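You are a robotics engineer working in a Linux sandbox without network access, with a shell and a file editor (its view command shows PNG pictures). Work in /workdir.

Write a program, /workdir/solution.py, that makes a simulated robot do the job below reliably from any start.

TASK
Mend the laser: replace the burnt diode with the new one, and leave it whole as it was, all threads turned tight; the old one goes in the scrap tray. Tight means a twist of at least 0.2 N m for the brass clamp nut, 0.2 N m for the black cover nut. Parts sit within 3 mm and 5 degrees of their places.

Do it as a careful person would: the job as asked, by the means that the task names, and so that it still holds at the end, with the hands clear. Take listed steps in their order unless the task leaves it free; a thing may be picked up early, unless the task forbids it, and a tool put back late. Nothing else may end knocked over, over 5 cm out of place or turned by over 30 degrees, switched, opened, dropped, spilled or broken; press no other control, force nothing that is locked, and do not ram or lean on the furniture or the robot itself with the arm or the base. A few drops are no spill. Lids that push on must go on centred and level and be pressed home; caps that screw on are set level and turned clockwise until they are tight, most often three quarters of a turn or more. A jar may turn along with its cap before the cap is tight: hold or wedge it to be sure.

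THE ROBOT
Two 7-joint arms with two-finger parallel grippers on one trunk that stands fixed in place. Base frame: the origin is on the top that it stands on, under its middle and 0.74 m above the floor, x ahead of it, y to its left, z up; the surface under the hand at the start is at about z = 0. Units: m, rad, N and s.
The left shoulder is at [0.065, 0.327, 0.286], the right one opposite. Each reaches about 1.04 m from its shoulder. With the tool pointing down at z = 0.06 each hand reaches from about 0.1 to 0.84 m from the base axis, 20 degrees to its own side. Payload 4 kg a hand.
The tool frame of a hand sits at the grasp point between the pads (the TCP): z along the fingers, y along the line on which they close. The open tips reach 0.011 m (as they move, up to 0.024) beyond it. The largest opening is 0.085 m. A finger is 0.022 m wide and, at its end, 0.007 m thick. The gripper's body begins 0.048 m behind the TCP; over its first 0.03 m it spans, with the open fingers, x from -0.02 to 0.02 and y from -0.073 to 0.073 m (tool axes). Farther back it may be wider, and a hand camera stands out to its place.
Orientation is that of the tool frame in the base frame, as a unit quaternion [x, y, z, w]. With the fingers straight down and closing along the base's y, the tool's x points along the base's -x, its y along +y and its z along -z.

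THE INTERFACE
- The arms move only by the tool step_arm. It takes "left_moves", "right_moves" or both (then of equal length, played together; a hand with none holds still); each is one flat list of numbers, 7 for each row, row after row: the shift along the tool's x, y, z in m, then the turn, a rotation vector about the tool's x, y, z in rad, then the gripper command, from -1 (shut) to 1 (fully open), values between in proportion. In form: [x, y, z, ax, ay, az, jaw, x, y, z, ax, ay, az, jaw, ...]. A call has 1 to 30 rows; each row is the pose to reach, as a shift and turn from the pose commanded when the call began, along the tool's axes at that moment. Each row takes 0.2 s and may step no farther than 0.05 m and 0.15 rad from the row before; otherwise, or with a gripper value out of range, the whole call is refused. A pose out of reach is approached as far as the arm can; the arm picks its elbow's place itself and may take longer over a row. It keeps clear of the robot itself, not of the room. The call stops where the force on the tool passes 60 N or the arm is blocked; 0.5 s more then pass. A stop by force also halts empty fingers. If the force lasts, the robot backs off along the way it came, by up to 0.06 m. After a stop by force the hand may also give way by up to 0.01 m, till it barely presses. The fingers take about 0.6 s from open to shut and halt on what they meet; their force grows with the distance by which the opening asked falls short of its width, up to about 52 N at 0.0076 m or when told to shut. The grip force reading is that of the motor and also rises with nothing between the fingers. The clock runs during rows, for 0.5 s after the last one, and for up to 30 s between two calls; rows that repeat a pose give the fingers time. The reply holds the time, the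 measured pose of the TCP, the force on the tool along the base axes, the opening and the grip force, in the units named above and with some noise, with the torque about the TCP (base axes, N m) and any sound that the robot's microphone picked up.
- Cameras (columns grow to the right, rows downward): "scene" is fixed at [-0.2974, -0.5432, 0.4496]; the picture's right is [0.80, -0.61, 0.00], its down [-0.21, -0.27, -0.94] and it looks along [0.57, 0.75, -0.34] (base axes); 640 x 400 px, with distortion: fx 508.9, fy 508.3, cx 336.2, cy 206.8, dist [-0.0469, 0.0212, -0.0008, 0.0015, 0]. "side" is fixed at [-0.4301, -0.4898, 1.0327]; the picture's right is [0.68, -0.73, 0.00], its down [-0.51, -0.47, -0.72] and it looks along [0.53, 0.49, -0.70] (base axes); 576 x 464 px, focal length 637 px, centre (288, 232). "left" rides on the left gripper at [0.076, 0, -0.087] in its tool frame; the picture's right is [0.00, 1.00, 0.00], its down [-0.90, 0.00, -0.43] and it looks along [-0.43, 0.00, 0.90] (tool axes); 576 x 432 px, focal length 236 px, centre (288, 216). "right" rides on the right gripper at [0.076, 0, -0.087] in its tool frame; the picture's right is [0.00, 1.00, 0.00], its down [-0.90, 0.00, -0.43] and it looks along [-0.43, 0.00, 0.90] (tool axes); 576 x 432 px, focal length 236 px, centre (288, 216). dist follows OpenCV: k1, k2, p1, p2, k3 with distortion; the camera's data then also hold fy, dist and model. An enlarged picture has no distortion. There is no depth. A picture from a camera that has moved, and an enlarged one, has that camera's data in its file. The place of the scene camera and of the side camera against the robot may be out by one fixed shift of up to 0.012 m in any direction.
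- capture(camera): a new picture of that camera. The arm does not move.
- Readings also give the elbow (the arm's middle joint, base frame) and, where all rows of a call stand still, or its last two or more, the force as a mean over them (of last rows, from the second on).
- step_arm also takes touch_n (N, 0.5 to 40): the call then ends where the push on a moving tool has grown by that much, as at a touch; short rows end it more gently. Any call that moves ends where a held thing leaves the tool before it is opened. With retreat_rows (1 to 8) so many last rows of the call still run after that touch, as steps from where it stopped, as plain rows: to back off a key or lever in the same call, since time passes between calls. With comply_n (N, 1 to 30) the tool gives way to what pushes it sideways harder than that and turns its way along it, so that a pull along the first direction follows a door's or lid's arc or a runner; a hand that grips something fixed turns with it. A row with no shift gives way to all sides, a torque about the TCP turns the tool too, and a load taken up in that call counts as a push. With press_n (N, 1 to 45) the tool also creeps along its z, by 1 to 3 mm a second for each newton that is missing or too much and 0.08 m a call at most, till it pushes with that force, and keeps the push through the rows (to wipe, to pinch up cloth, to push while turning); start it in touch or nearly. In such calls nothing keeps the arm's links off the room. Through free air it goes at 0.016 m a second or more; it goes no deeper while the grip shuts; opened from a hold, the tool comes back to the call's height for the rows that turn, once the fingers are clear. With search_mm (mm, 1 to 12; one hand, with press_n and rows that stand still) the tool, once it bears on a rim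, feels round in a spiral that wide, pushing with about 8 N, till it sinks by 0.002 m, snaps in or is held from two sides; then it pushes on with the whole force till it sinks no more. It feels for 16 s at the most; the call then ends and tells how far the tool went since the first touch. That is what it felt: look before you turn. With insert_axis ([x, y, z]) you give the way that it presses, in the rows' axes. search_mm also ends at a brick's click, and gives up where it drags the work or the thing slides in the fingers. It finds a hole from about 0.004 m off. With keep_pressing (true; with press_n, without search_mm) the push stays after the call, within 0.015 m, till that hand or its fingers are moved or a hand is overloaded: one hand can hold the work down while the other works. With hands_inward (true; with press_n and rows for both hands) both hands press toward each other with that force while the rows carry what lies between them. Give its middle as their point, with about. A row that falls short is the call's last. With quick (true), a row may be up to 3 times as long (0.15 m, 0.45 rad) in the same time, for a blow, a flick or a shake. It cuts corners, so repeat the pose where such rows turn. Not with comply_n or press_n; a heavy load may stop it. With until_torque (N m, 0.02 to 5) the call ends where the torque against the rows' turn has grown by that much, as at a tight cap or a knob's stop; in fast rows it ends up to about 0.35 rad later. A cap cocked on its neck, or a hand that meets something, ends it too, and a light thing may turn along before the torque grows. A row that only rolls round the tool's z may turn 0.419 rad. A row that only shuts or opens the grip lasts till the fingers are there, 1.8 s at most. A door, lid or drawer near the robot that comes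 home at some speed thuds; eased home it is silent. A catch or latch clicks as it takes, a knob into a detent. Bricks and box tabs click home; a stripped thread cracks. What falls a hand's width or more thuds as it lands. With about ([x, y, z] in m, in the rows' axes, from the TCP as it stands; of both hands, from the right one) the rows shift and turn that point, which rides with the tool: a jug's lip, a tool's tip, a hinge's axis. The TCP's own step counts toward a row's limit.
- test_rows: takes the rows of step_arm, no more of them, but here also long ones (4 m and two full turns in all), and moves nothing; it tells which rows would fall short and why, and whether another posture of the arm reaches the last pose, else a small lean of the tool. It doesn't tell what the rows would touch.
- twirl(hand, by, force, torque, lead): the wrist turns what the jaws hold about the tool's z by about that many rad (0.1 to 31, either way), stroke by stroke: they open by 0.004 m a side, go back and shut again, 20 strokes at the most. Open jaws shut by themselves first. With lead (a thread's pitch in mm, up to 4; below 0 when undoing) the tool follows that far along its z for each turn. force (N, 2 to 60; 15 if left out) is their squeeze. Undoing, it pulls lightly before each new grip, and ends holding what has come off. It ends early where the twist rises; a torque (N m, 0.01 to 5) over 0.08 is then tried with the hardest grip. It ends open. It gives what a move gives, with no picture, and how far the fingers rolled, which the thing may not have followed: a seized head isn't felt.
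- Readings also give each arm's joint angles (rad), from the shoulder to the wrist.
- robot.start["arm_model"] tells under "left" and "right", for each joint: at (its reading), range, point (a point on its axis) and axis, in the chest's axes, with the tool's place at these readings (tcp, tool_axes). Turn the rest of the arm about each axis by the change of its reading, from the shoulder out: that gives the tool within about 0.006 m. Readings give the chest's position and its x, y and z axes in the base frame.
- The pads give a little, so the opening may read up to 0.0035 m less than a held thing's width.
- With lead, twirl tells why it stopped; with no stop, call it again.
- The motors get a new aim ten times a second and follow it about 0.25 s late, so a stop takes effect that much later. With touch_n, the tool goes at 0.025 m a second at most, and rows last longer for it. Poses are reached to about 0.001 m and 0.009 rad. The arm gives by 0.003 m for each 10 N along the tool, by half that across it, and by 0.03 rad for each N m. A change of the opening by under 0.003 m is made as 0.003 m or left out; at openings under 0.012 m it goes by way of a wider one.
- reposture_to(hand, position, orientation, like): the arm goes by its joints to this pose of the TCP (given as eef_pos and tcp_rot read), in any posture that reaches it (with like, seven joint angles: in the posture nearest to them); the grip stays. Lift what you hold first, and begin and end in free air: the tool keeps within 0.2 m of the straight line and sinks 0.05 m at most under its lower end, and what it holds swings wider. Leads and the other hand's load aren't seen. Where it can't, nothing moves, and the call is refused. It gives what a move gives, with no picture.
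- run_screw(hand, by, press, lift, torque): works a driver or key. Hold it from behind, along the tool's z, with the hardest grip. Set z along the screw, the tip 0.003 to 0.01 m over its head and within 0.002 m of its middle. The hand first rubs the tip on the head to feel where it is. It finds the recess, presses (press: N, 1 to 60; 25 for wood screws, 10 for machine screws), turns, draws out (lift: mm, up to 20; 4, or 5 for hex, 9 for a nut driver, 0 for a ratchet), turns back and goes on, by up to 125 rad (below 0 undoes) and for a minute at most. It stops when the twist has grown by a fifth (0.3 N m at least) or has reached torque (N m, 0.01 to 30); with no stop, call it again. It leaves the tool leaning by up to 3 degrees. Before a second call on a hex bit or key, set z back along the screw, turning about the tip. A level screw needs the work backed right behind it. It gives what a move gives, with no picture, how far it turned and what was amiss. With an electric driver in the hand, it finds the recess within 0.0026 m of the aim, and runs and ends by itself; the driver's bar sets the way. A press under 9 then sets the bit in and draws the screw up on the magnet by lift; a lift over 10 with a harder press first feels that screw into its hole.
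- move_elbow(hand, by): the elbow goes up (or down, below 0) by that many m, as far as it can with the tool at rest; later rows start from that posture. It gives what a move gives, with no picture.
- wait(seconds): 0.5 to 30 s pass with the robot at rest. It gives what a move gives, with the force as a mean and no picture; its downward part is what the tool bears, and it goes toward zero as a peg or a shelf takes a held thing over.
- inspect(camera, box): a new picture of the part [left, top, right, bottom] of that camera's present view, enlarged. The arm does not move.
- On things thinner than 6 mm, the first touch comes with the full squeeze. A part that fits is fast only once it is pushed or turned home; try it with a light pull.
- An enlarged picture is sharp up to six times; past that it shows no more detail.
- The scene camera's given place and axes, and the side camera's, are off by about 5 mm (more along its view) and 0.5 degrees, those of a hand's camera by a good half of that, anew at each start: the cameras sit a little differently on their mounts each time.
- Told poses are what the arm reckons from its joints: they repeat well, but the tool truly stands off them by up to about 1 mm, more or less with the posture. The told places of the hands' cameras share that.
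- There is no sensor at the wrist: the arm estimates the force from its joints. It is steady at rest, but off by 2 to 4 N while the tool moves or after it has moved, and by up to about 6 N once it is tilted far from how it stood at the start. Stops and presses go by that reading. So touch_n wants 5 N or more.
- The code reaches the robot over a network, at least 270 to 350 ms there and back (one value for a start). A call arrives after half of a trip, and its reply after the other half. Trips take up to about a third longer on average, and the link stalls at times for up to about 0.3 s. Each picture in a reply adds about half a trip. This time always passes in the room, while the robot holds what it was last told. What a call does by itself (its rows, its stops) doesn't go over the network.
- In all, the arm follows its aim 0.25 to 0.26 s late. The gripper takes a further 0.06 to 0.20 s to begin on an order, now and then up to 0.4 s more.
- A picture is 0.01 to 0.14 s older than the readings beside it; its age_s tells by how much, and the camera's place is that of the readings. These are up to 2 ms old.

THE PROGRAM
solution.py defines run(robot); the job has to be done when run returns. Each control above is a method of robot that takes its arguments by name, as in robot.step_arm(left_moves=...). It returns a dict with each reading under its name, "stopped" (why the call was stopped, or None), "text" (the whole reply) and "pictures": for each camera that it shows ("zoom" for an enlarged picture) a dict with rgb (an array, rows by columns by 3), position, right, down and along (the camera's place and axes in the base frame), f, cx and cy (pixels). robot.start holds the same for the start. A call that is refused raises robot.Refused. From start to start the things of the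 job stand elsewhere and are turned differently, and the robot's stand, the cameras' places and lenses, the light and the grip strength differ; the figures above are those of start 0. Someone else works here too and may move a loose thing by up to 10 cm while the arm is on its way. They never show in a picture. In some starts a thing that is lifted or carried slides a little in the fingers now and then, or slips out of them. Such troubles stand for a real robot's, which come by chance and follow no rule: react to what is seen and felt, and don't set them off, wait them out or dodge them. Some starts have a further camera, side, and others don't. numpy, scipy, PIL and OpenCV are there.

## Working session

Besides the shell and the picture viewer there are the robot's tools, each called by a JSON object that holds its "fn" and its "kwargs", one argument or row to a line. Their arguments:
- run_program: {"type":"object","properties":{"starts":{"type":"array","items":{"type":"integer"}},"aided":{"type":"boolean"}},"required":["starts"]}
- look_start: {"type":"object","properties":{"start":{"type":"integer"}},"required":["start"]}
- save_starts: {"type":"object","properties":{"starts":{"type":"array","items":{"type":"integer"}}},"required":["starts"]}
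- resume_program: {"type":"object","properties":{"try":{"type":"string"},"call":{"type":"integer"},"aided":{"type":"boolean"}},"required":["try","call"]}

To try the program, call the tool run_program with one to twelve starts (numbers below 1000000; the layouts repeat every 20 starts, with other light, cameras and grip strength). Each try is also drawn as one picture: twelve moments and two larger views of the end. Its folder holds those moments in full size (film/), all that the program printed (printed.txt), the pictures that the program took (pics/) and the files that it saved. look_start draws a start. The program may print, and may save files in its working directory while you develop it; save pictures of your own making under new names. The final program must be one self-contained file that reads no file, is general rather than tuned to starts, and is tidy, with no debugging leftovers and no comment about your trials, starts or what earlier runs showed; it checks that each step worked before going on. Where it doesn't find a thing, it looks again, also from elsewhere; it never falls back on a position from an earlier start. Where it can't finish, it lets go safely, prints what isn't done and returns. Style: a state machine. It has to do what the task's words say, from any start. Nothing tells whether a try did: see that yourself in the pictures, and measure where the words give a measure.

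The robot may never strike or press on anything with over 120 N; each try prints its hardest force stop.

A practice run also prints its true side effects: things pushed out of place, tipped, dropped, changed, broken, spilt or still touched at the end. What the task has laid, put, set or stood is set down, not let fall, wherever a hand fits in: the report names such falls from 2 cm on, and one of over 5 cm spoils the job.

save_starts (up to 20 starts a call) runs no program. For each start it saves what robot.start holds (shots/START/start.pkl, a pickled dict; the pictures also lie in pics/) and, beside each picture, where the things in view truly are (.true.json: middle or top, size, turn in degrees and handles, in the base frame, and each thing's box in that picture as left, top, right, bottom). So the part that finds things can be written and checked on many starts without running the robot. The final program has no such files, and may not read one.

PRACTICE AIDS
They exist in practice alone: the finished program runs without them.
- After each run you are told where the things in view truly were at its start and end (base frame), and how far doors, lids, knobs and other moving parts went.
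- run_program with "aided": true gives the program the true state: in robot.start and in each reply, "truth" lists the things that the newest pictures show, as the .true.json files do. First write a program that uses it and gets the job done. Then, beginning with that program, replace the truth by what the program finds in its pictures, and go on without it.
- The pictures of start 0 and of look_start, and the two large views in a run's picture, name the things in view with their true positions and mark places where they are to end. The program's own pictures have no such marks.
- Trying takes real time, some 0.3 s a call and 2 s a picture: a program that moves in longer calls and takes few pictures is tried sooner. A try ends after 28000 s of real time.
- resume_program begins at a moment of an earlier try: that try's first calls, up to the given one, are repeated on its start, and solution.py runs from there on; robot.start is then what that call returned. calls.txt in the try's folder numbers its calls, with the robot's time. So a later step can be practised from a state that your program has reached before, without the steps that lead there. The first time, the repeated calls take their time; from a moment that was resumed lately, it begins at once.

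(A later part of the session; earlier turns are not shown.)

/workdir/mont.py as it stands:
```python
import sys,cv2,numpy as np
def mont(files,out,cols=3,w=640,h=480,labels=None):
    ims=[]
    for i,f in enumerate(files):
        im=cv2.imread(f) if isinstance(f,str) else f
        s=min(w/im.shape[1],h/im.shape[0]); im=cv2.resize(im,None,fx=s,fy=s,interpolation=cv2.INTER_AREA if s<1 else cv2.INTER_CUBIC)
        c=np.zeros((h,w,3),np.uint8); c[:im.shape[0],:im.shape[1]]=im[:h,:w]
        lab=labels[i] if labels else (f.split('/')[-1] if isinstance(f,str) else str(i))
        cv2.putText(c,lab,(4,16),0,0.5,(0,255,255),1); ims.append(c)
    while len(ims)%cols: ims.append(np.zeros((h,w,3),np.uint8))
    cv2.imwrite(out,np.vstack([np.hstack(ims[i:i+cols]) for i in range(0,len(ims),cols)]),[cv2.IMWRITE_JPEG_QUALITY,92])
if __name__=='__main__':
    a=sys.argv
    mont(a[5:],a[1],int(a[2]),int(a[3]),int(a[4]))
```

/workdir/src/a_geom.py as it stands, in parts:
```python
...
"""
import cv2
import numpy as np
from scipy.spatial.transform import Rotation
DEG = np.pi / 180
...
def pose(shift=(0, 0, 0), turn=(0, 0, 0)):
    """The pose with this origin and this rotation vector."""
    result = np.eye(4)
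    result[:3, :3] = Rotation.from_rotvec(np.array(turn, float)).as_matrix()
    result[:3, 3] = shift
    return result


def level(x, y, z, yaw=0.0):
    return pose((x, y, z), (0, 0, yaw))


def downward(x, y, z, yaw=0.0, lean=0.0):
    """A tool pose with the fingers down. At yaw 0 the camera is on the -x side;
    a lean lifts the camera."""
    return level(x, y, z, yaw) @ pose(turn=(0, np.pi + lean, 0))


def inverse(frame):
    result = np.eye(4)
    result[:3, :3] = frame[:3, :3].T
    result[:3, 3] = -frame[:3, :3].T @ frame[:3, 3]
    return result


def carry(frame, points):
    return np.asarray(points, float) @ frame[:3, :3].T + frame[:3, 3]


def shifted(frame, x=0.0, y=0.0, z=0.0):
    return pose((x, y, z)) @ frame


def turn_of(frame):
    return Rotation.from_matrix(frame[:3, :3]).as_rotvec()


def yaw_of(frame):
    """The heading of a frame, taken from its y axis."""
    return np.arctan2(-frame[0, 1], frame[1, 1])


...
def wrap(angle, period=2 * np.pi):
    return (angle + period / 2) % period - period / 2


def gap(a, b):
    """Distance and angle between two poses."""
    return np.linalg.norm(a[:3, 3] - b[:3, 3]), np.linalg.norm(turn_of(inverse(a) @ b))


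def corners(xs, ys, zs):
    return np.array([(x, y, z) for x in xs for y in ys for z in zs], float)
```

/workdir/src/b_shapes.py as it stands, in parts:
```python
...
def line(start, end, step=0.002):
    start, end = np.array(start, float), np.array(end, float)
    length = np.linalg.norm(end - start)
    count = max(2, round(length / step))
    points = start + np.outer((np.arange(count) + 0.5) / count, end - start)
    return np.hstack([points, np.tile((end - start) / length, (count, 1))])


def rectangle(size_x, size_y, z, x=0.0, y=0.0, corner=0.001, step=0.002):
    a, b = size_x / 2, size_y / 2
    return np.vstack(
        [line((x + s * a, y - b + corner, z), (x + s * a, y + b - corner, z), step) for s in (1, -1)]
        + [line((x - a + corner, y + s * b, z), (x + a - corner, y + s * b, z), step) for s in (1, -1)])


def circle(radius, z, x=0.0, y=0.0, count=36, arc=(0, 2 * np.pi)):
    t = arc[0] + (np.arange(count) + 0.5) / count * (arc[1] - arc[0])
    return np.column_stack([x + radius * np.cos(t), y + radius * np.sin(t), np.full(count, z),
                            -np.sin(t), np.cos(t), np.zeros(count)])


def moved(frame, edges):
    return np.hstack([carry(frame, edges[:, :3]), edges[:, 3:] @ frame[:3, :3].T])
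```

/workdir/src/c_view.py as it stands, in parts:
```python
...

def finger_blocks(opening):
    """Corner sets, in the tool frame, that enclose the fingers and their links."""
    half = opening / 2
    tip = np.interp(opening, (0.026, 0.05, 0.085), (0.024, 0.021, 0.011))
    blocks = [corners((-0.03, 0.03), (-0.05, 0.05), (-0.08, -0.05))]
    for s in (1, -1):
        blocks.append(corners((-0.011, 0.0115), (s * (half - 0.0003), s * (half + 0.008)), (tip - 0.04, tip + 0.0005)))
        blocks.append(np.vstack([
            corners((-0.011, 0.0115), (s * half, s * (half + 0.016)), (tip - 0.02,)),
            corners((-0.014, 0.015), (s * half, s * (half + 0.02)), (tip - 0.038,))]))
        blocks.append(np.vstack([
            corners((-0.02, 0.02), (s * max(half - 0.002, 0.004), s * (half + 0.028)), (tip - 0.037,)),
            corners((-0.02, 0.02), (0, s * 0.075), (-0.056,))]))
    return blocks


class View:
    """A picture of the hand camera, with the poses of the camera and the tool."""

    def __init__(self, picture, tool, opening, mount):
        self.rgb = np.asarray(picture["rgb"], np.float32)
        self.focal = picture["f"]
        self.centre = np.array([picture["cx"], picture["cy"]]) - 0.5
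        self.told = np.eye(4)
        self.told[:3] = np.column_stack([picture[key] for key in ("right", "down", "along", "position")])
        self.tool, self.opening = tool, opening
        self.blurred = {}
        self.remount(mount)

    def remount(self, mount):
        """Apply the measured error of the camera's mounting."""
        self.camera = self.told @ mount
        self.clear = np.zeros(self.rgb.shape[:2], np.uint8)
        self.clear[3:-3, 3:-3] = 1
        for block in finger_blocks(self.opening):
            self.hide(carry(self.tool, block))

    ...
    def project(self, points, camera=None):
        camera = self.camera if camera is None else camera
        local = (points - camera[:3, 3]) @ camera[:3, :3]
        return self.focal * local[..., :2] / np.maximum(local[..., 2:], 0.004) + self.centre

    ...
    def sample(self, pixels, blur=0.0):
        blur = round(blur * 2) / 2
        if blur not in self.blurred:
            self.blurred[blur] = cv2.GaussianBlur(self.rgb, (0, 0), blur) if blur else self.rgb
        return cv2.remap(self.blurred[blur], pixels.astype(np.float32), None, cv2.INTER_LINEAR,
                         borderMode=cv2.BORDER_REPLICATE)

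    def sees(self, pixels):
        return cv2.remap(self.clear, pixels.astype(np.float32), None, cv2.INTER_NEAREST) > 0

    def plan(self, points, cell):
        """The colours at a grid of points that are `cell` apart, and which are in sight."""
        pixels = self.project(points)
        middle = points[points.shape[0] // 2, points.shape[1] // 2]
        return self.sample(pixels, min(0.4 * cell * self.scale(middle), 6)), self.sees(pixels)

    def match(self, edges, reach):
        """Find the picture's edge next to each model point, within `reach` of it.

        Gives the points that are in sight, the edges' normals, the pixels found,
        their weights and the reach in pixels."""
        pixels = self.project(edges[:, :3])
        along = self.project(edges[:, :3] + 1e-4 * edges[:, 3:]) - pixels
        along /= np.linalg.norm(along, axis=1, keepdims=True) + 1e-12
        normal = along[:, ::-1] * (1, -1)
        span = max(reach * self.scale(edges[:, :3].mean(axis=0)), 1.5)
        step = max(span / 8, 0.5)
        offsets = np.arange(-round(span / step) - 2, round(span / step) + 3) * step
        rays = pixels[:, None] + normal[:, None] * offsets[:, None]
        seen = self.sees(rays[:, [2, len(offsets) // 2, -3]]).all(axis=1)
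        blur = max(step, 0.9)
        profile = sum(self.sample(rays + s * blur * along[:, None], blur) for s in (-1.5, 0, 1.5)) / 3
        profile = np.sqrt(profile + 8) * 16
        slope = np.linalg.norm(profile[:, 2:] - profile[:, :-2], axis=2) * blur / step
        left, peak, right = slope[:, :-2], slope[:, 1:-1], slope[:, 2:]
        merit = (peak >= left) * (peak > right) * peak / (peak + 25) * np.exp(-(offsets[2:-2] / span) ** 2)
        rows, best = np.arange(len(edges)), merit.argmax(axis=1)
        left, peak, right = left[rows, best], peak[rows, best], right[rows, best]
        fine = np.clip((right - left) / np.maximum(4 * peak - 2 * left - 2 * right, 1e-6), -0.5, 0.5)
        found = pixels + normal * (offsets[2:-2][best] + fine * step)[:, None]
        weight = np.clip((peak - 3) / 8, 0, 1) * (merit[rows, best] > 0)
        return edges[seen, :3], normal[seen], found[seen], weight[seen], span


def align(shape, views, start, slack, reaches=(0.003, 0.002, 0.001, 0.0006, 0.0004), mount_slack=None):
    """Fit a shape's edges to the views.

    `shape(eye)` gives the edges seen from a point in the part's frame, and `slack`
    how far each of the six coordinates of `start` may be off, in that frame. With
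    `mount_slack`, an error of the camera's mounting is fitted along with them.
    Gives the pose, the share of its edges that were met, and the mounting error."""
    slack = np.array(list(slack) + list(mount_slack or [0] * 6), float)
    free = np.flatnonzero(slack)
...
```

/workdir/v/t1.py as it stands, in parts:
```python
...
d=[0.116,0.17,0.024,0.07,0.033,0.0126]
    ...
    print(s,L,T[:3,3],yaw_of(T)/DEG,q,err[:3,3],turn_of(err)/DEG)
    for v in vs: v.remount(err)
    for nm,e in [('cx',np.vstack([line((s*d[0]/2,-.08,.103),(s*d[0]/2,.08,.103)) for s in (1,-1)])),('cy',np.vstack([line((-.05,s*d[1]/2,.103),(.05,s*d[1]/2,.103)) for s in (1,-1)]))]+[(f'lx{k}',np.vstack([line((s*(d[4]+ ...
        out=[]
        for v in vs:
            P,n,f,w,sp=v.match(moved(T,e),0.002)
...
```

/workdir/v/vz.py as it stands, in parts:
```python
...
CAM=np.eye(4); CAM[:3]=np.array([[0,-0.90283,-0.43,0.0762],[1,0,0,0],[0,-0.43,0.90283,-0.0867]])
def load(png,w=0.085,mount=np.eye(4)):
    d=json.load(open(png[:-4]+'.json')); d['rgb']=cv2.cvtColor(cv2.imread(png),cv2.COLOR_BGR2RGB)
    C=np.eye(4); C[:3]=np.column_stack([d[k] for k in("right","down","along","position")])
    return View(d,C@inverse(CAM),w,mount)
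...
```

View /workdir/v/a.jpg

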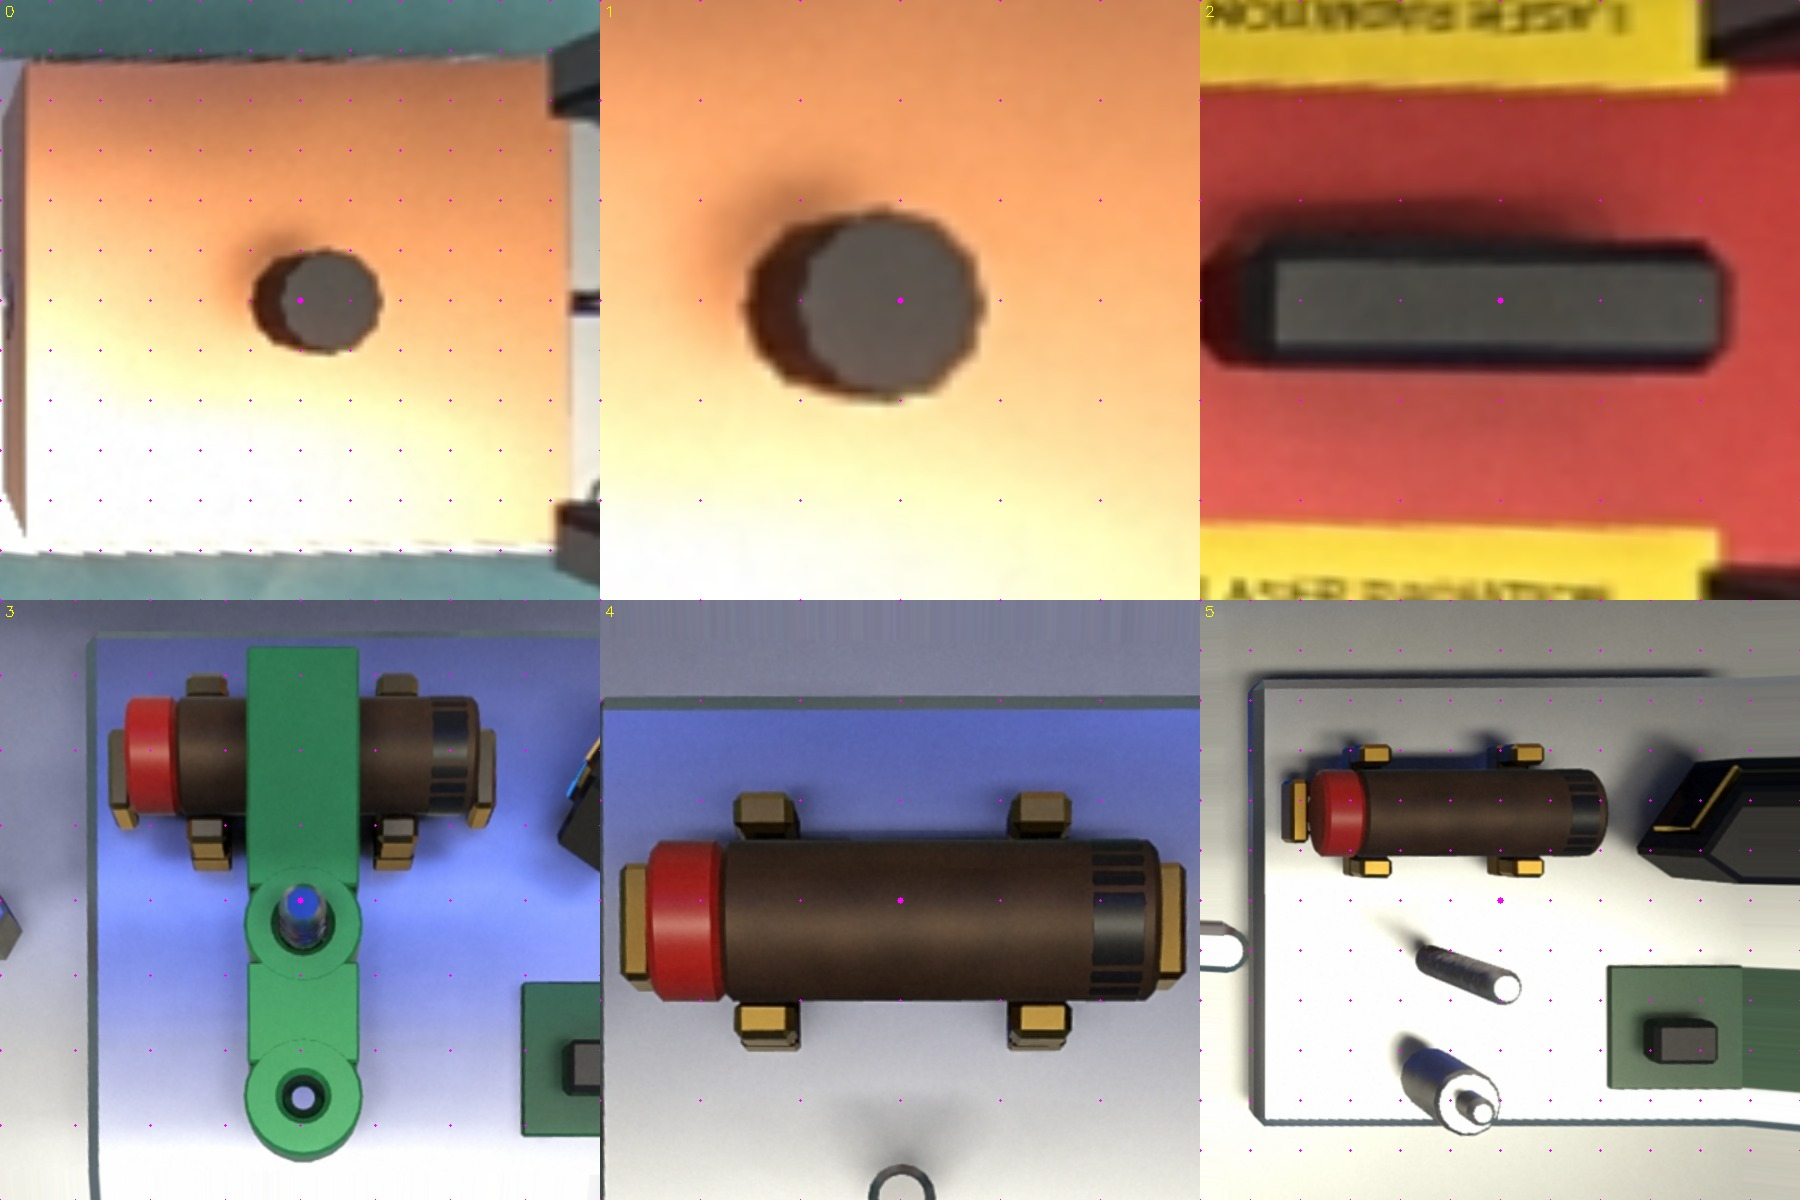

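```bash
cd /workdir && sed -i 's/^d=\[.*/d=[0.116,0.17,0.022,0.07,0.036,0.0126]/; s/View(v\[.pic.\],tool_of(v\[.p.\],v\[.q.\]),v\[.w.\],np.eye(4))/mkview(v["pic"],v["w"])/' v/t1.py && cat >> v/vz.py <<'E'
def mkview(d,w,mount=np.eye(4)):
    C=np.eye(4); C[:3]=np.column_stack([d[k] for k in("right","down","along","position")])
    return View(d,C@inverse(CAM),w,mount)
E
cat >> v/t1.py <<'E'
E
python3 - <<'E'
import re
s=open('/workdir/v/t1.py').read()
s=s.replace("    for v in vs: v.remount(err)\n","    for v in vs: v.remount(err)\n    for v in vs:\n        T1,q1,_=align(shape,[v],T,[.01,.01,.01,0,0,.1]); print('    single',(T1[:3,3]-T[:3,3])*1000,round(yaw_of(T1)/DEG,2),round(q1,2))\n")
open('/workdir/v/t1.py','w').write(s)
E
python3 v/t1.py
```

```text
3 [0.16, 0.17, 0.07] [0.1595 0.171  0.    ] -0.22731361889100796 0.8725000023841858 [ 0.0018  0.0012 -0.0044] [-0.1509 -0.0499  0.0917]
    single [-0.0543  0.0213  0.2072] -0.18 0.96
    single [-0.0806 -0.4027 -0.4018] -0.21 0.86
    single [ 0.031   0.0743 -0.1981] -0.24 0.9
    single [-0.0987  0.0206  0.5429] -0.1 0.88
   cx [57.9926 57.8195 57.826  58.1434]
   cy [84.9806 84.5888 84.8992 84.3356]
   lx1 [47.2351 47.2678 47.2006 47.1614]
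   lx-1 [24.9729 24.9653 24.9622 24.9262]
   ly [35.2472 35.173  35.1456 35.2449]
6 [0.16, 0.12, 0.07] [0.1599 0.1205 0.    ] 0.34494163993510557 0.811165988445282 [-0.0022  0.0002  0.0024] [-0.2251  0.3046 -0.1398]
    single [ 0.0609 -0.0208 -0.1329] 0.33 0.73
    single [-0.0046  0.0447 -0.1639] 0.34 0.77
    single [ 0.1313 -0.139   0.465 ] 0.36 0.81
    single [ 0.5203 -0.5202  2.6148] 0.43 0.83
   cx [57.8883 57.9471 58.0661 58.508 ]
   cy [84.9809 84.9757 85.1653 84.2924]
   lx1 [47.5347 47.5721 47.4946 47.8562]
   lx-1 [24.895  24.8512 24.8926 24.5697]
   ly [35.4987 35.5346 35.4457 35.7464]
16 [0.31, 0.07, 0.07] [0.3102 0.0697 0.    ] 0.014164337457342089 0.903333306312561 [ 0.0017 -0.0002  0.0001] [-0.0749  0.3584 -0.0847]
    single [-0.0244  0.0937  0.0479] 0.03 0.91
    single [-0.0034 -0.0825  0.0076] 0.03 0.85
    single [ 0.0686  0.0591 -0.0812] 0.04 0.91
    single [-0.1552  0.0411 -0.2433] 0.01 0.95
   cx [57.9458 57.9525 57.8829 58.0348]
   cy [84.9555 84.9512 84.9821 84.5884]
   lx1 [47.3026 47.467  47.3053 47.4975]
   lx-1 [24.9079 24.9776 24.9419 24.7349]
   ly [35.2863 35.3195 35.2672 35.3779]
```

```bash
cd /workdir && python3 - <<'E'
s=open('/workdir/src/c_view.py').read()
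s=s.replace("""        profile = np.sqrt(profile + 8) * 16
        slope = np.linalg.norm(profile[:, 2:] - profile[:, :-2], axis=2) * blur / step
""","""        gain = 8 / np.sqrt(profile.mean(axis=1, keepdims=True) + 8) * blur / step
        slope = np.linalg.norm((profile[:, 2:] - profile[:, :-2]) * gain, axis=2)
""")
open('/workdir/src/c_view.py','w').write(s)
E
python3 v/t1.py
```

```text
3 [0.16, 0.17, 0.07] [0.1594 0.171  0.    ] -0.20912861459679943 0.8550000190734863 [ 0.0018  0.0011 -0.0043] [-0.1664 -0.0539  0.0839]
    single [-0.0337  0.0052  0.2273] -0.17 0.96
    single [-0.0538 -0.4112 -0.3263] -0.17 0.9
    single [ 0.0278  0.1085 -0.2911] -0.23 0.86
    single [-0.3664  0.0773 -0.3477] -0.15 0.93
   cx [57.9477 57.7799 57.6861 57.9717]
   cy [84.9845 84.5932 84.8708 84.8034]
   lx1 [47.1327 47.159  47.1068 47.0606]
   lx-1 [25.0771 25.0192 25.0127 24.9892]
   ly [35.1529 35.0234 35.0575 35.0466]
6 [0.16, 0.12, 0.07] [0.1599 0.1205 0.    ] 0.2226427973123215 0.8470094203948975 [-0.0019  0.0006  0.0026] [-0.1242  0.1868 -0.0221]
    single [ 0.0108 -0.0645  0.0589] 0.18 0.87
    single [-0.0059  0.0476 -0.1581] 0.24 0.77
    single [ 0.0974 -0.1685  0.4753] 0.25 0.93
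    single [ 0.0641 -0.2184  0.6184] 0.22 0.94
   cx [57.9131 57.9235 57.9982 58.1233]
   cy [85.0402 84.9788 85.0967 84.4082]
   lx1 [47.3978 47.4281 47.348  47.6425]
   lx-1 [24.9318 24.9529 24.9559 24.8354]
   ly [35.3317 35.3814 35.3105 35.444 ]
16 [0.31, 0.07, 0.07] [0.3102 0.0696 0.    ] 0.150174089160536 0.9291666746139526 [ 0.0016 -0.0003  0.0002] [-0.0866  0.406  -0.1973]
    single [-0.0147  0.0648  0.0467] 0.15 0.94
    single [-0.0142 -0.0785  0.0676] 0.19 0.92
    single [ 0.059   0.0745 -0.0948] 0.17 0.91
    single [-0.274   0.0731 -0.643 ] 0.17 0.95
   cx [57.9492 57.9283 57.7694 57.7917]
   cy [84.9468 84.9916 84.9736 84.7836]
   lx1 [47.2463 47.3144 47.2138 47.2646]
   lx-1 [24.969  25.0294 24.9909 24.9208]
   ly [35.2015 35.1657 35.1729 35.1919]
```

```bash
cd /workdir/src && python3 - <<'E'
s=open('a_geom.py').read()
s=s.replace("import cv2\n","import itertools\nimport re\nfrom dataclasses import dataclass, replace\nfrom enum import Enum\n\nimport cv2\n")
s+='''
def blend(start, end, share, spin=0.0):
    """The pose that share of the way; `spin` of its turn is made about the vertical."""
    rest = turn_of(inverse(level(0, 0, 0, spin) @ start) @ end)
    result = level(0, 0, 0, spin * share) @ start @ pose(turn=rest * share)
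    result[:3, 3] = start[:3, 3] + share * (end[:3, 3] - start[:3, 3])
    return result


def at_height(frame, z):
    return shifted(frame, z=z - frame[2, 3])

'''
open('a_geom.py','w').write(s)
s=open('b_shapes.py').read()
s+='''
COVER_EDGES = np.vstack([rectangle(0.116, 0.17, 0.089, step=0.004)]
                        + [rectangle(0.0222, 0.0702, 0.0894, x=x, step=0.004) for x in (-0.036, 0.036)])
SHIELD_EDGES = np.vstack([rectangle(0.097, 0.109, 0.065, step=0.003), circle(0.009, 0.083, count=16)])
NUT_EDGES = np.vstack([circle(0.0124, 0.015, count=48), circle(0.0033, 0.015, count=20)])
BAR_EDGES = np.vstack(
    [line((0.009, y, 0.009), (0.036, y, 0.009), 0.001) for y in (-0.0075, 0.0075)]
    + [line((0.037, -0.0065, 0.009), (0.037, 0.0065, 0.009), 0.001),
       circle(0.0042, 0.009, count=20), circle(0.0037, 0.009, x=-0.0233, count=20),
       circle(0.0078, 0.009, x=-0.0233, count=24, arc=(np.pi / 2, 1.5 * np.pi))])
TRAY_EDGES = rectangle(0.11, 0.09, 0.025, corner=0.014, step=0.003)
DIODE_RADIUS = 0.008


def diode_edges(eye):
    """The outline and rings of a diode as seen from `eye`; its red end lies at +y."""
    towards = np.arctan2(eye[2], eye[0])
    limb = np.arccos(DIODE_RADIUS / max(np.hypot(eye[0], eye[2]), 0.02))
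    edges = []
    for angle in (towards - limb, towards + limb):
        x, z = DIODE_RADIUS * np.cos(angle), DIODE_RADIUS * np.sin(angle)
        edges += [line((x, -0.024, z), (x, 0.0165, z), 0.0015), line((x, 0.0185, z), (x, 0.024, z), 0.0008)]
    for y, radius in ((0.025, 0.0073), (0.0178, 0.0078), (-0.0192, 0.008), (-0.025, 0.0073)):
        side = towards + np.pi * (abs(y) > 0.024 and eye[1] / y > 1)
        ring = circle(radius, 0, count=14, arc=(side - 1.1, side + 1.1))
        edges.append(moved(pose((0, y, 0), (np.pi / 2, 0, 0)), ring))
    return np.vstack(edges)


def tint(hue, width, least=0.25):
    """A function that rates colours from 0 to 1 by how near they come to that hue (degrees)."""
    def rate(rgb):
        hsv = cv2.cvtColor(rgb / 255, cv2.COLOR_RGB2HSV)
        near = np.clip((width - np.abs(wrap(hsv[..., 0] - hue, 360))) / 8 + 0.5, 0, 1)
        return near * np.clip((hsv[..., 1] - least) / 0.12 + 0.5, 0, 1) * (hsv[..., 2] > 0.06)
    return rate


red, green, yellow, bench = tint(357, 22), tint(143, 22, 0.3), tint(48, 16, 0.4), tint(187, 24, 0.1)


def warm(rgb):
    """Brass and copper, which glare to white."""
    return np.maximum(tint(35, 28, 0.2)(rgb), rgb[..., 0] > 240)


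def black(rgb):
    top, low = rgb.max(axis=-1), rgb.min(axis=-1)
    return ((top < 60) | (top < 190) & (top - low < 0.25 * top)).astype(np.float32)


# ------------------------------------------------------------------- parts

@dataclass(eq=False)
class Part:
    """A thing of the job. Its frame has the laser's axes when it is in place."""
    name: str
    edges: object               # edges(eye), for the fit to a picture
    colour: object              # rates the colours of its face
    face: np.ndarray            # points that span that face
    size: tuple                 # half its extent along x and y, and its height
    period: float               # the turn after which it looks the same, 0 if round
    seat: tuple = None          # its place in the laser's frame
    grip: np.ndarray = None     # the tool's pose in its frame
    width: float = 0.0          # between the fingers
    opening: float = 0.0        # of the fingers, on the way to it
    lift: float = 0.0           # how far it must rise to come clear of its seat
    rest: float = 0.0           # height of its origin over what it lies on
    place: np.ndarray = None    # its pose as last seen


def make_parts():
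    black_nut = Part("black cover nut", lambda eye: NUT_EDGES, black, NUT_EDGES[:, :3], (0.013, 0.013, 0.015), 0,
                     grip=downward(0, 0, 0.0275, -90 * DEG), width=0.0256, opening=0.035, lift=0.011)
    diode = Part("new diode", diode_edges, red, corners((-0.007, 0.007), (0.018, 0.025), (0.003,)),
                 (0.008, 0.025, 0.016), 2 * np.pi, seat=(0.018, 0.016, 0.042),
                 grip=downward(0, 0, 0, -90 * DEG, 25 * DEG) @ pose((0.0045, 0, -0.021)),
                 width=0.0156, opening=0.024, lift=0.012, rest=DIODE_RADIUS)
    return dict(
        near_nut=replace(black_nut, seat=(0, -0.068, 0.103)),
        far_nut=replace(black_nut, seat=(0, 0.068, 0.103)),
        cover=Part("red cover", lambda eye: COVER_EDGES, red, COVER_EDGES[:, :3], (0.058, 0.085, 0.111), np.pi,
                   seat=(0, 0, 0.014), grip=downward(0, 0, 0.116, -90 * DEG), width=0.014, opening=0.03, lift=0.011),
        shield=Part("heat shield", lambda eye: SHIELD_EDGES, warm, SHIELD_EDGES[:-16, :3], (0.049, 0.055, 0.083), np.pi,
                    seat=(0, 0, 0.014), grip=downward(0, 0, 0.0915, -90 * DEG), width=0.0198, opening=0.032, lift=0.009),
        brass_nut=replace(black_nut, name="brass clamp nut", colour=warm, seat=(-0.011, 0.016, 0.059),
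                          grip=downward(0, 0, 0.0295, -90 * DEG), lift=0.012),
        bar=Part("clamp bar", lambda eye: BAR_EDGES, green, BAR_EDGES[:, :3], (0.037, 0.008, 0.009), 2 * np.pi,
                 seat=(-0.011, 0.016, 0.05), grip=downward(-0.01, 0, 0.026), width=0.0157, opening=0.023, lift=0.021),
        burnt=replace(diode, name="burnt diode"),
        diode=diode,
        tray=Part("scrap tray", lambda eye: TRAY_EDGES, yellow, TRAY_EDGES[:, :3], (0.055, 0.045, 0.025), np.pi))

'''
open('b_shapes.py','w').write(s)
s=open('c_view.py').read()
s=s.replace("def __init__(self, picture, tool, opening, mount):","def __init__(self, picture, opening, mount):")
s=s.replace("self.tool, self.opening = tool, opening","self.tool, self.opening = self.told @ inverse(CAMERA), opening")
s=s.replace('''def finger_blocks(''','''CAMERA = np.array([[0, -0.90283, -0.43, 0.0762],       # in the tool frame
                   [1, 0, 0, 0],
                   [0, -0.43, 0.90283, -0.0867],
                   [0, 0, 0, 1]])
FOCAL, PICTURE = 236.3, np.array([576, 432])


def finger_blocks(''')
s=s.replace("reaches=(0.003, 0.002, 0.001, 0.0006, 0.0004)","reaches=(0.003, 0.0018, 0.001, 0.0006)")
s+='''
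def grid(x, y, z, half, cell):
    steps = np.arange(-round(half / cell), round(half / cell) + 1) * cell
    return np.stack(np.broadcast_arrays(x + steps[None], y + steps[:, None], z), axis=-1)


def search(part, view, around, radius, yaws, cell, count=1):
    """The likeliest poses of a part that stands level within `radius` of a point,
    by the directions of its edges and the colour of its face."""
    height = part.face[:, 2].min()
    size = np.hypot(*part.size[:2]) + 0.005
    rgb, seen = view.plan(grid(around[0], around[1], around[2] + height, radius + size + cell, cell), cell)
    dx, dy = (cv2.Sobel(np.sqrt(rgb + 8), cv2.CV_32F, *order) for order in ((1, 0), (0, 1)))
    field = np.dstack([(dx * dx - dy * dy).sum(axis=2), 2 * (dx * dy).sum(axis=2)])
    field *= (seen / (np.linalg.norm(field, axis=2) + 12))[..., None]
    layers = np.dstack([cv2.GaussianBlur(field, (0, 0), 0.8), part.colour(rgb) * seen]).astype(np.float32)
    middle = round(size / cell)
    eye = view.camera[:3, 3] - around
    scores = []
    for yaw in yaws:
        turn = level(0, 0, 0, yaw)
        edges = moved(turn, part.edges(carry(inverse(turn), eye)))
        points = eye + (edges[:, :3] - eye) * ((height - eye[2]) / (edges[:, 2:3] - eye[2]))
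        cells = np.clip(np.round(points[:, :2] / cell).astype(int) + middle, 0, 2 * middle)
        angle = 2 * np.arctan2(edges[:, 4], edges[:, 3])
        stencil = np.zeros((2 * middle + 1, 2 * middle + 1, 3), np.float32)
        np.add.at(stencil, (cells[:, 1], cells[:, 0]),
                  np.column_stack([-np.cos(angle), -np.sin(angle), 0 * angle]) / len(edges))
        face = np.zeros(stencil.shape[:2], np.uint8)
        outline = np.round(carry(turn, part.face)[:, :2] / cell).astype(np.int32) + middle
        cv2.fillConvexPoly(face, cv2.convexHull(outline), 1)
        rim = cv2.dilate(face, np.ones((2 * round(0.004 / cell) + 1,) * 2, np.uint8)) - face
        stencil[..., 2] = 0.5 * face / face.sum() - 0.35 * rim / rim.sum()
        scores.append(cv2.matchTemplate(layers, stencil, cv2.TM_CCORR))
    best, which = np.max(scores, axis=0), np.argmax(scores, axis=0)
    poses = []
    for _ in range(count):
        row, column = np.unravel_index(best.argmax(), best.shape)
        x, y = around[:2] + (np.array([column, row]) - best.shape[0] // 2) * cell
        poses.append((float(best[row, column]), level(x, y, around[2], yaws[which[row, column]])))
        cv2.circle(best, (int(column), int(row)), round(0.02 / cell), -1, -1)
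    return poses


def headings(part, step, around=0.0, span=np.pi):
    """The headings to try for a part, within `span` of one."""
    span = min(span, part.period / 2)
    return around + np.linspace(-span, span, 2 * int(np.ceil(span / step)) + 1)


def colour_of(view, frame, points):
    """The colours at those points of a part that are in sight."""
    pixels = view.project(carry(frame, points))[None]
    return view.sample(pixels, 1.0)[view.sees(pixels)][None]


def looks_right(part, view, frame):
    """Whether the colours at that pose are the part's."""
    face = part.face[part.face[:, 2] == part.face[:, 2].min()]
    inner = np.vstack([face.mean(axis=0) + share * (face - face.mean(axis=0)) for share in (0.5, 0.7, 0.85)])
    colours = colour_of(view, frame, inner)
    return colours.size > 0 and part.colour(colours).mean() > 0.35


def is_burnt(view, frame):
    """Whether the diode at that pose has the brown body of the burnt one."""
    colours = colour_of(view, frame, corners((-0.004, 0, 0.004), np.linspace(-0.016, 0.014, 8), (0.007,)))
    return colours.size > 0 and tint(22, 25, 0.15)(colours).mean() > 0.5

'''
open('c_view.py','w').write(s)
E
cat > d_arm.py <<'E'

# --------------------------------------------------------------------- arm

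OPEN = 0.085
SHOULDER = np.array([0.06, -0.33])
ROLL_LIMIT = 2.85               # of the last joint, with a margin
GIVE = 0.0018                   # the arm yields this much to a light push


class Trouble(Exception):
    """A step did not work; the part has to be looked for again."""


class Arm:
    """One arm, moved by poses in the base frame."""

    def __init__(self, robot, side):
        self.robot, self.side = robot, side
        self.jaw = 1.0
        self.mount = np.eye(4)
        self.read(robot.start)
        self.aim = self.tool

    def read(self, reply):
        self.tool = pose(reply[f"{self.side}_eef_pos"], Rotation.from_quat(reply[f"{self.side}_tcp_rot"]).as_rotvec())
        self.opening = reply[f"{self.side}_grip_width"]
        self.twist = reply[f"{self.side}_wrist_torque"][2]
        self.wrist = reply[f"{self.side}_joint angles"][6]
        self.stopped = reply.get("stopped")

    def rows(self, path):
        flat, last = [], np.zeros(3)
        for target in path:
            step = inverse(self.aim) @ target
            turn = turn_of(step)
            other = turn * (1 - 2 * np.pi / max(np.linalg.norm(turn), 1e-9))
            last = min(turn, other, key=lambda vector: np.linalg.norm(vector - last))
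            flat += [*step[:3, 3], *last, self.jaw]
        return {f"{self.side}_moves": [float(value) for value in flat]}

    def play(self, path, **options):
        """Run through these poses, a row each. False if the arm was stopped."""
        self.read(self.robot.step_arm(**self.rows(path), **options))
        self.aim = self.tool if self.stopped else path[-1]
        return not self.stopped

    def spins(self, targets):
        """For each leg, the turn about the vertical that keeps the last joint in its range."""
        wrist = self.wrist
        for start, end in zip([self.aim] + targets, targets):
            (x0, y0), (x1, y1) = start[:2, 3] - SHOULDER, end[:2, 3] - SHOULDER
            swing = wrap(np.arctan2(y1, x1) - np.arctan2(y0, x0))
            spin = wrap(yaw_of(end) - yaw_of(start))
            if abs(spin) > 0.3 and self.side == "right":
                spin = wrap(wrist + spin - swing) - wrist + swing
            wrist += spin - swing
            yield start, end, spin

    def path(self, targets, stride, turn_stride):
        path = []
        for start, end, spin in self.spins(targets):
            turn = abs(spin) + gap(level(0, 0, 0, spin) @ start, end)[1]
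            count = int(max(gap(start, end)[0] / stride, turn / turn_stride)) + 1
            path += [blend(start, end, (i + 1) / count, spin) for i in range(count)]
        return path

    def go(self, *targets, stride=0.03, **options):
        """Move straight from pose to pose through free air. False if it did not get there."""
        path = self.path(list(targets), stride, 0.12)
        for first in range(0, len(path), 24):
            if not self.play(path[first:first + 24], **options):
                return False
        distance, angle = gap(self.aim, self.tool)
        self.aim = blend(self.aim, self.tool, 0.4 if distance < 0.0015 and angle < 0.012 else 1.0)
        return distance < 0.004 and angle < 0.03

    def must_go(self, *targets, **options):
        if not self.go(*targets, **options):
            raise Trouble(self.stopped or "a pose was out of reach")

    def settle(self, target, point=(0, 0, 0.024), within=0.0004):
        """Go to a pose, until that point of the tool is over its place."""
        for _ in range(5):
            self.must_go(target)
            if np.linalg.norm((carry(self.tool, point) - carry(target, point))[:2]) < within:
                break

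    def rows_in_reach(self, path):
        text = self.robot.test_rows(**self.rows(path))["text"]
        short = re.search(r"short\D*(\d+)", text)
        return int(short.group(1)) - 1 if short else len(path)

    def can_go(self, *targets):
        path = self.path(list(targets), 0.15, 0.6)
        return self.rows_in_reach(path) == len(path)

    def sink(self, target, beyond=0.003):
        """Lower the tool step by step until it bears on something, to `beyond` under
        a pose at most, and ease the push. Gives its height over that pose."""
        while self.aim[2, 3] > target[2, 3] - beyond and self.tool[2, 3] - self.aim[2, 3] < GIVE:
            if not self.play([at_height(target, self.aim[2, 3] - 0.0015)]):
                raise Trouble(self.stopped)
        height = self.tool[2, 3]
        self.play([at_height(target, height - 0.0005)])
        return height - target[2, 3]

    def set_opening(self, opening):
        self.jaw = 2 * opening / OPEN - 1
        self.play([self.aim])

    def roll(self, angle, rise=0.0, rate=0.4, **options):
        """Turn the tool clockwise about its axis as seen from above. Gives the angle turned."""
        count = int(abs(angle) / rate) + 1
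        start, before = self.aim, yaw_of(self.tool)
        wrist = self.wrist
        self.play([start @ pose((0, 0, -rise * share), (0, 0, angle * share))
                   for share in np.arange(1, count + 1) / count], **options)
        rough = wrist - self.wrist if self.stopped else angle
        return rough + wrap(before - yaw_of(self.tool) - rough)

    def roll_range(self, target):
        """How far the tool can roll either way at a pose just below it."""
        limits = []
        for way in (-1, 1):
            angles = way * np.arange(0, ROLL_LIMIT + way * self.wrist, 0.22)[:29]
            count = self.rows_in_reach([target @ pose(turn=(0, 0, angle)) for angle in angles])
            limits.append(angles[-1] if count == len(angles) else angles[max(count - 2, 0)])
        return limits

    def look(self, point=None, radius=0.0):
        """A picture, enlarged to show `radius` around a point if one is given."""
        if point is not None:
            local = carry(inverse(self.tool @ CAMERA @ self.mount), point)
            half = max(FOCAL * radius / max(local[2], 0.02), 36) * PICTURE / PICTURE[1]
            if half[1] < PICTURE[1] / 2:
                middle = np.clip(FOCAL * local[:2] / local[2] + PICTURE / 2, half, PICTURE - half)
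                box = [int(round(value)) for value in (*(middle - half), *(middle + half))]
                picture = self.robot.inspect(camera=self.side, box=box)["pictures"]["zoom"]
                return View(picture, self.opening, self.mount)
        return View(self.robot.capture(camera=self.side)["pictures"][self.side], self.opening, self.mount)

E
cd /workdir && python3 - <<'E'
s=open('v/vz.py').read()
s=s.replace("return View(d,C@inverse(CAM),w,mount)","return View(d,w,mount)")
open('v/vz.py','w').write(s)
E
cat > v/t3.py <<'E'
exec(open('/workdir/v/vz.py').read())
import time
P=make_parts(); ims=[]
for s in (3,6,16):
    V=pickle.load(open(f'/workdir/runs/019_start{s}/views.pkl','rb'))
    TT={t['name']:t for v in V for t in v['truth']}
    for v in (V[0],V[1],V[5]):
        w=mkview(v['pic'],v['w']); c=w.camera[:3,3]
        for k,nm,z,cell,st in (('cover','red laser cover',0.014,0.003,4),('tray','scrap tray',0,0.003,6),('diode','diode',0.008,0.002,12)):
            t=time.time(); r=search(P[k],w,np.array([c[0],c[1],z]),0.35,headings(P[k],st*DEG),cell,3)
            print(s,v['tag'],k,TT[nm]['centre'][:2],TT[nm]['yaw'],[(round(a,2),T[:2,3].round(3).tolist(),round(yaw_of(T)/DEG)) for a,T in r[:2]],round(time.time()-t,1))
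E
python3 v/t3.py
```

```text
3 B cover [0.16, 0.17] -90.0 [(0.27, [0.355, 0.071], -90), (0.26, [0.472, -0.343], 0)] 3.8Traceback (most recent call last):
  File "/workdir/v/t3.py", line 11, in <module>
    print(s,v['tag'],k,TT[nm]['centre'][:2],TT[nm]['yaw'],[(round(a,2),T[:2,3].round(3).tolist(),round(yaw_of(T)/DEG)) for a,T in r[:2]],round(time.time()-t,1))
                       ~~~~~~^^^^^^^^^^
KeyError: 'centre'
```

```bash
cd /workdir && sed -i "s/TT\[nm\]\['centre'\]\[:2\],TT\[nm\]\['yaw'\]/TT[nm].get('centre',TT[nm].get('top'))[:2],TT[nm].get('yaw')/" v/t3.py && python3 v/t3.py
```

```text
3 B cover [0.16, 0.17] -90.0 [(0.27, [0.355, 0.071], -90), (0.26, [0.472, -0.343], 0)] 3.7
3 B tray [0.035, -0.196] 121.0 [(0.42, [0.406, 0.107], 0), (0.41, [0.25, -0.076], 0)] 1.9
3 B diode [0.147, -0.071] 54.0 [(0.48, [0.303, 0.153], 60), (0.4, [0.281, 0.153], -12)] 5.2
3 A cover [0.16, 0.17] -90.0 [(1.15, [0.161, 0.167], 0), (0.74, [0.161, 0.14], 0)] 3.2
3 A tray [0.035, -0.196] 121.0 [(0.69, [0.041, -0.187], -60), (0.6, [0.134, 0.203], -90)] 1.9
3 A diode [0.147, -0.071] 54.0 [(0.74, [0.146, -0.071], 144), (0.65, [0.322, 0.205], 0)] 4.0
3 c3 cover [0.16, 0.17] -90.0 [(1.15, [0.161, 0.172], 0), (0.65, [0.161, 0.148], 0)] 2.2
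3 c3 tray [0.035, -0.196] 121.0 [(1.32, [0.041, -0.182], -60), (0.95, [0.056, -0.167], -54)] 1.3
3 c3 diode [0.147, -0.071] 54.0 [(0.76, [0.145, -0.066], 144), (0.63, [0.297, 0.152], -96)] 3.5
6 B cover [0.16, 0.12] -90.0 [(0.36, [0.401, 0.028], 4), (0.33, [0.401, 0.052], 4)] 2.1
6 B tray [0.085, -0.163] -80.0 [(0.47, [0.302, 0.079], -90), (0.46, [0.632, 0.094], 36)] 1.3
6 B diode [0.065, 0.146] -81.0 [(0.51, [0.372, 0.062], 132), (0.5, [0.38, 0.104], 180)] 3.6
6 A cover [0.16, 0.12] -90.0 [(1.06, [0.158, 0.122], 0), (0.67, [0.155, 0.101], 0)] 2.2
6 A tray [0.085, -0.163] -80.0 [(1.22, [0.092, -0.16], -78), (0.73, [0.071, -0.163], -78)] 1.3
6 A diode [0.065, 0.146] -81.0 [(0.66, [0.364, 0.071], 180), (0.65, [0.404, 0.081], 0)] 3.7
6 c3 cover [0.16, 0.12] -90.0 [(1.03, [0.161, 0.121], 0), (0.71, [0.197, 0.121], 0)] 2.2
6 c3 tray [0.085, -0.163] -80.0 [(1.33, [0.089, -0.158], -78), (0.85, [0.104, -0.143], -78)] 1.3
6 c3 diode [0.065, 0.146] -81.0 [(0.59, [0.092, 0.219], 84), (0.57, [0.21, 0.141], -180)] 3.5
16 B cover [0.31, 0.07] -90.0 [(1.02, [0.311, 0.067], 0), (0.77, [0.311, 0.031], 0)] 2.1
16 B tray [0.177, -0.185] -103.0 [(0.64, [0.317, 0.127], -90), (0.62, [0.29, 0.127], -90)] 1.3
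16 B diode [0.421, -0.012] 121.0 [(0.68, [0.422, -0.014], -156), (0.68, [0.522, -0.094], 0)] 3.5
16 A cover [0.31, 0.07] -90.0 [(1.09, [0.31, 0.066], 0), (0.81, [0.283, 0.066], 0)] 2.2
16 A tray [0.177, -0.185] -103.0 [(1.31, [0.175, -0.186], 78), (0.91, [0.181, -0.165], 78)] 1.2
16 A diode [0.421, -0.012] 121.0 [(0.63, [0.397, 0.164], -84), (0.62, [0.431, -0.016], 180)] 3.3
16 c3 cover [0.31, 0.07] -90.0 [(1.1, [0.311, 0.072], 0), (0.69, [0.344, 0.072], 0)] 2.4
16 c3 tray [0.177, -0.185] -103.0 [(1.31, [0.179, -0.177], 78), (0.94, [0.185, -0.156], 78)] 1.3
16 c3 diode [0.421, -0.012] 121.0 [(0.74, [0.424, -0.008], -156), (0.58, [0.266, 0.062], 0)] 3.5
```

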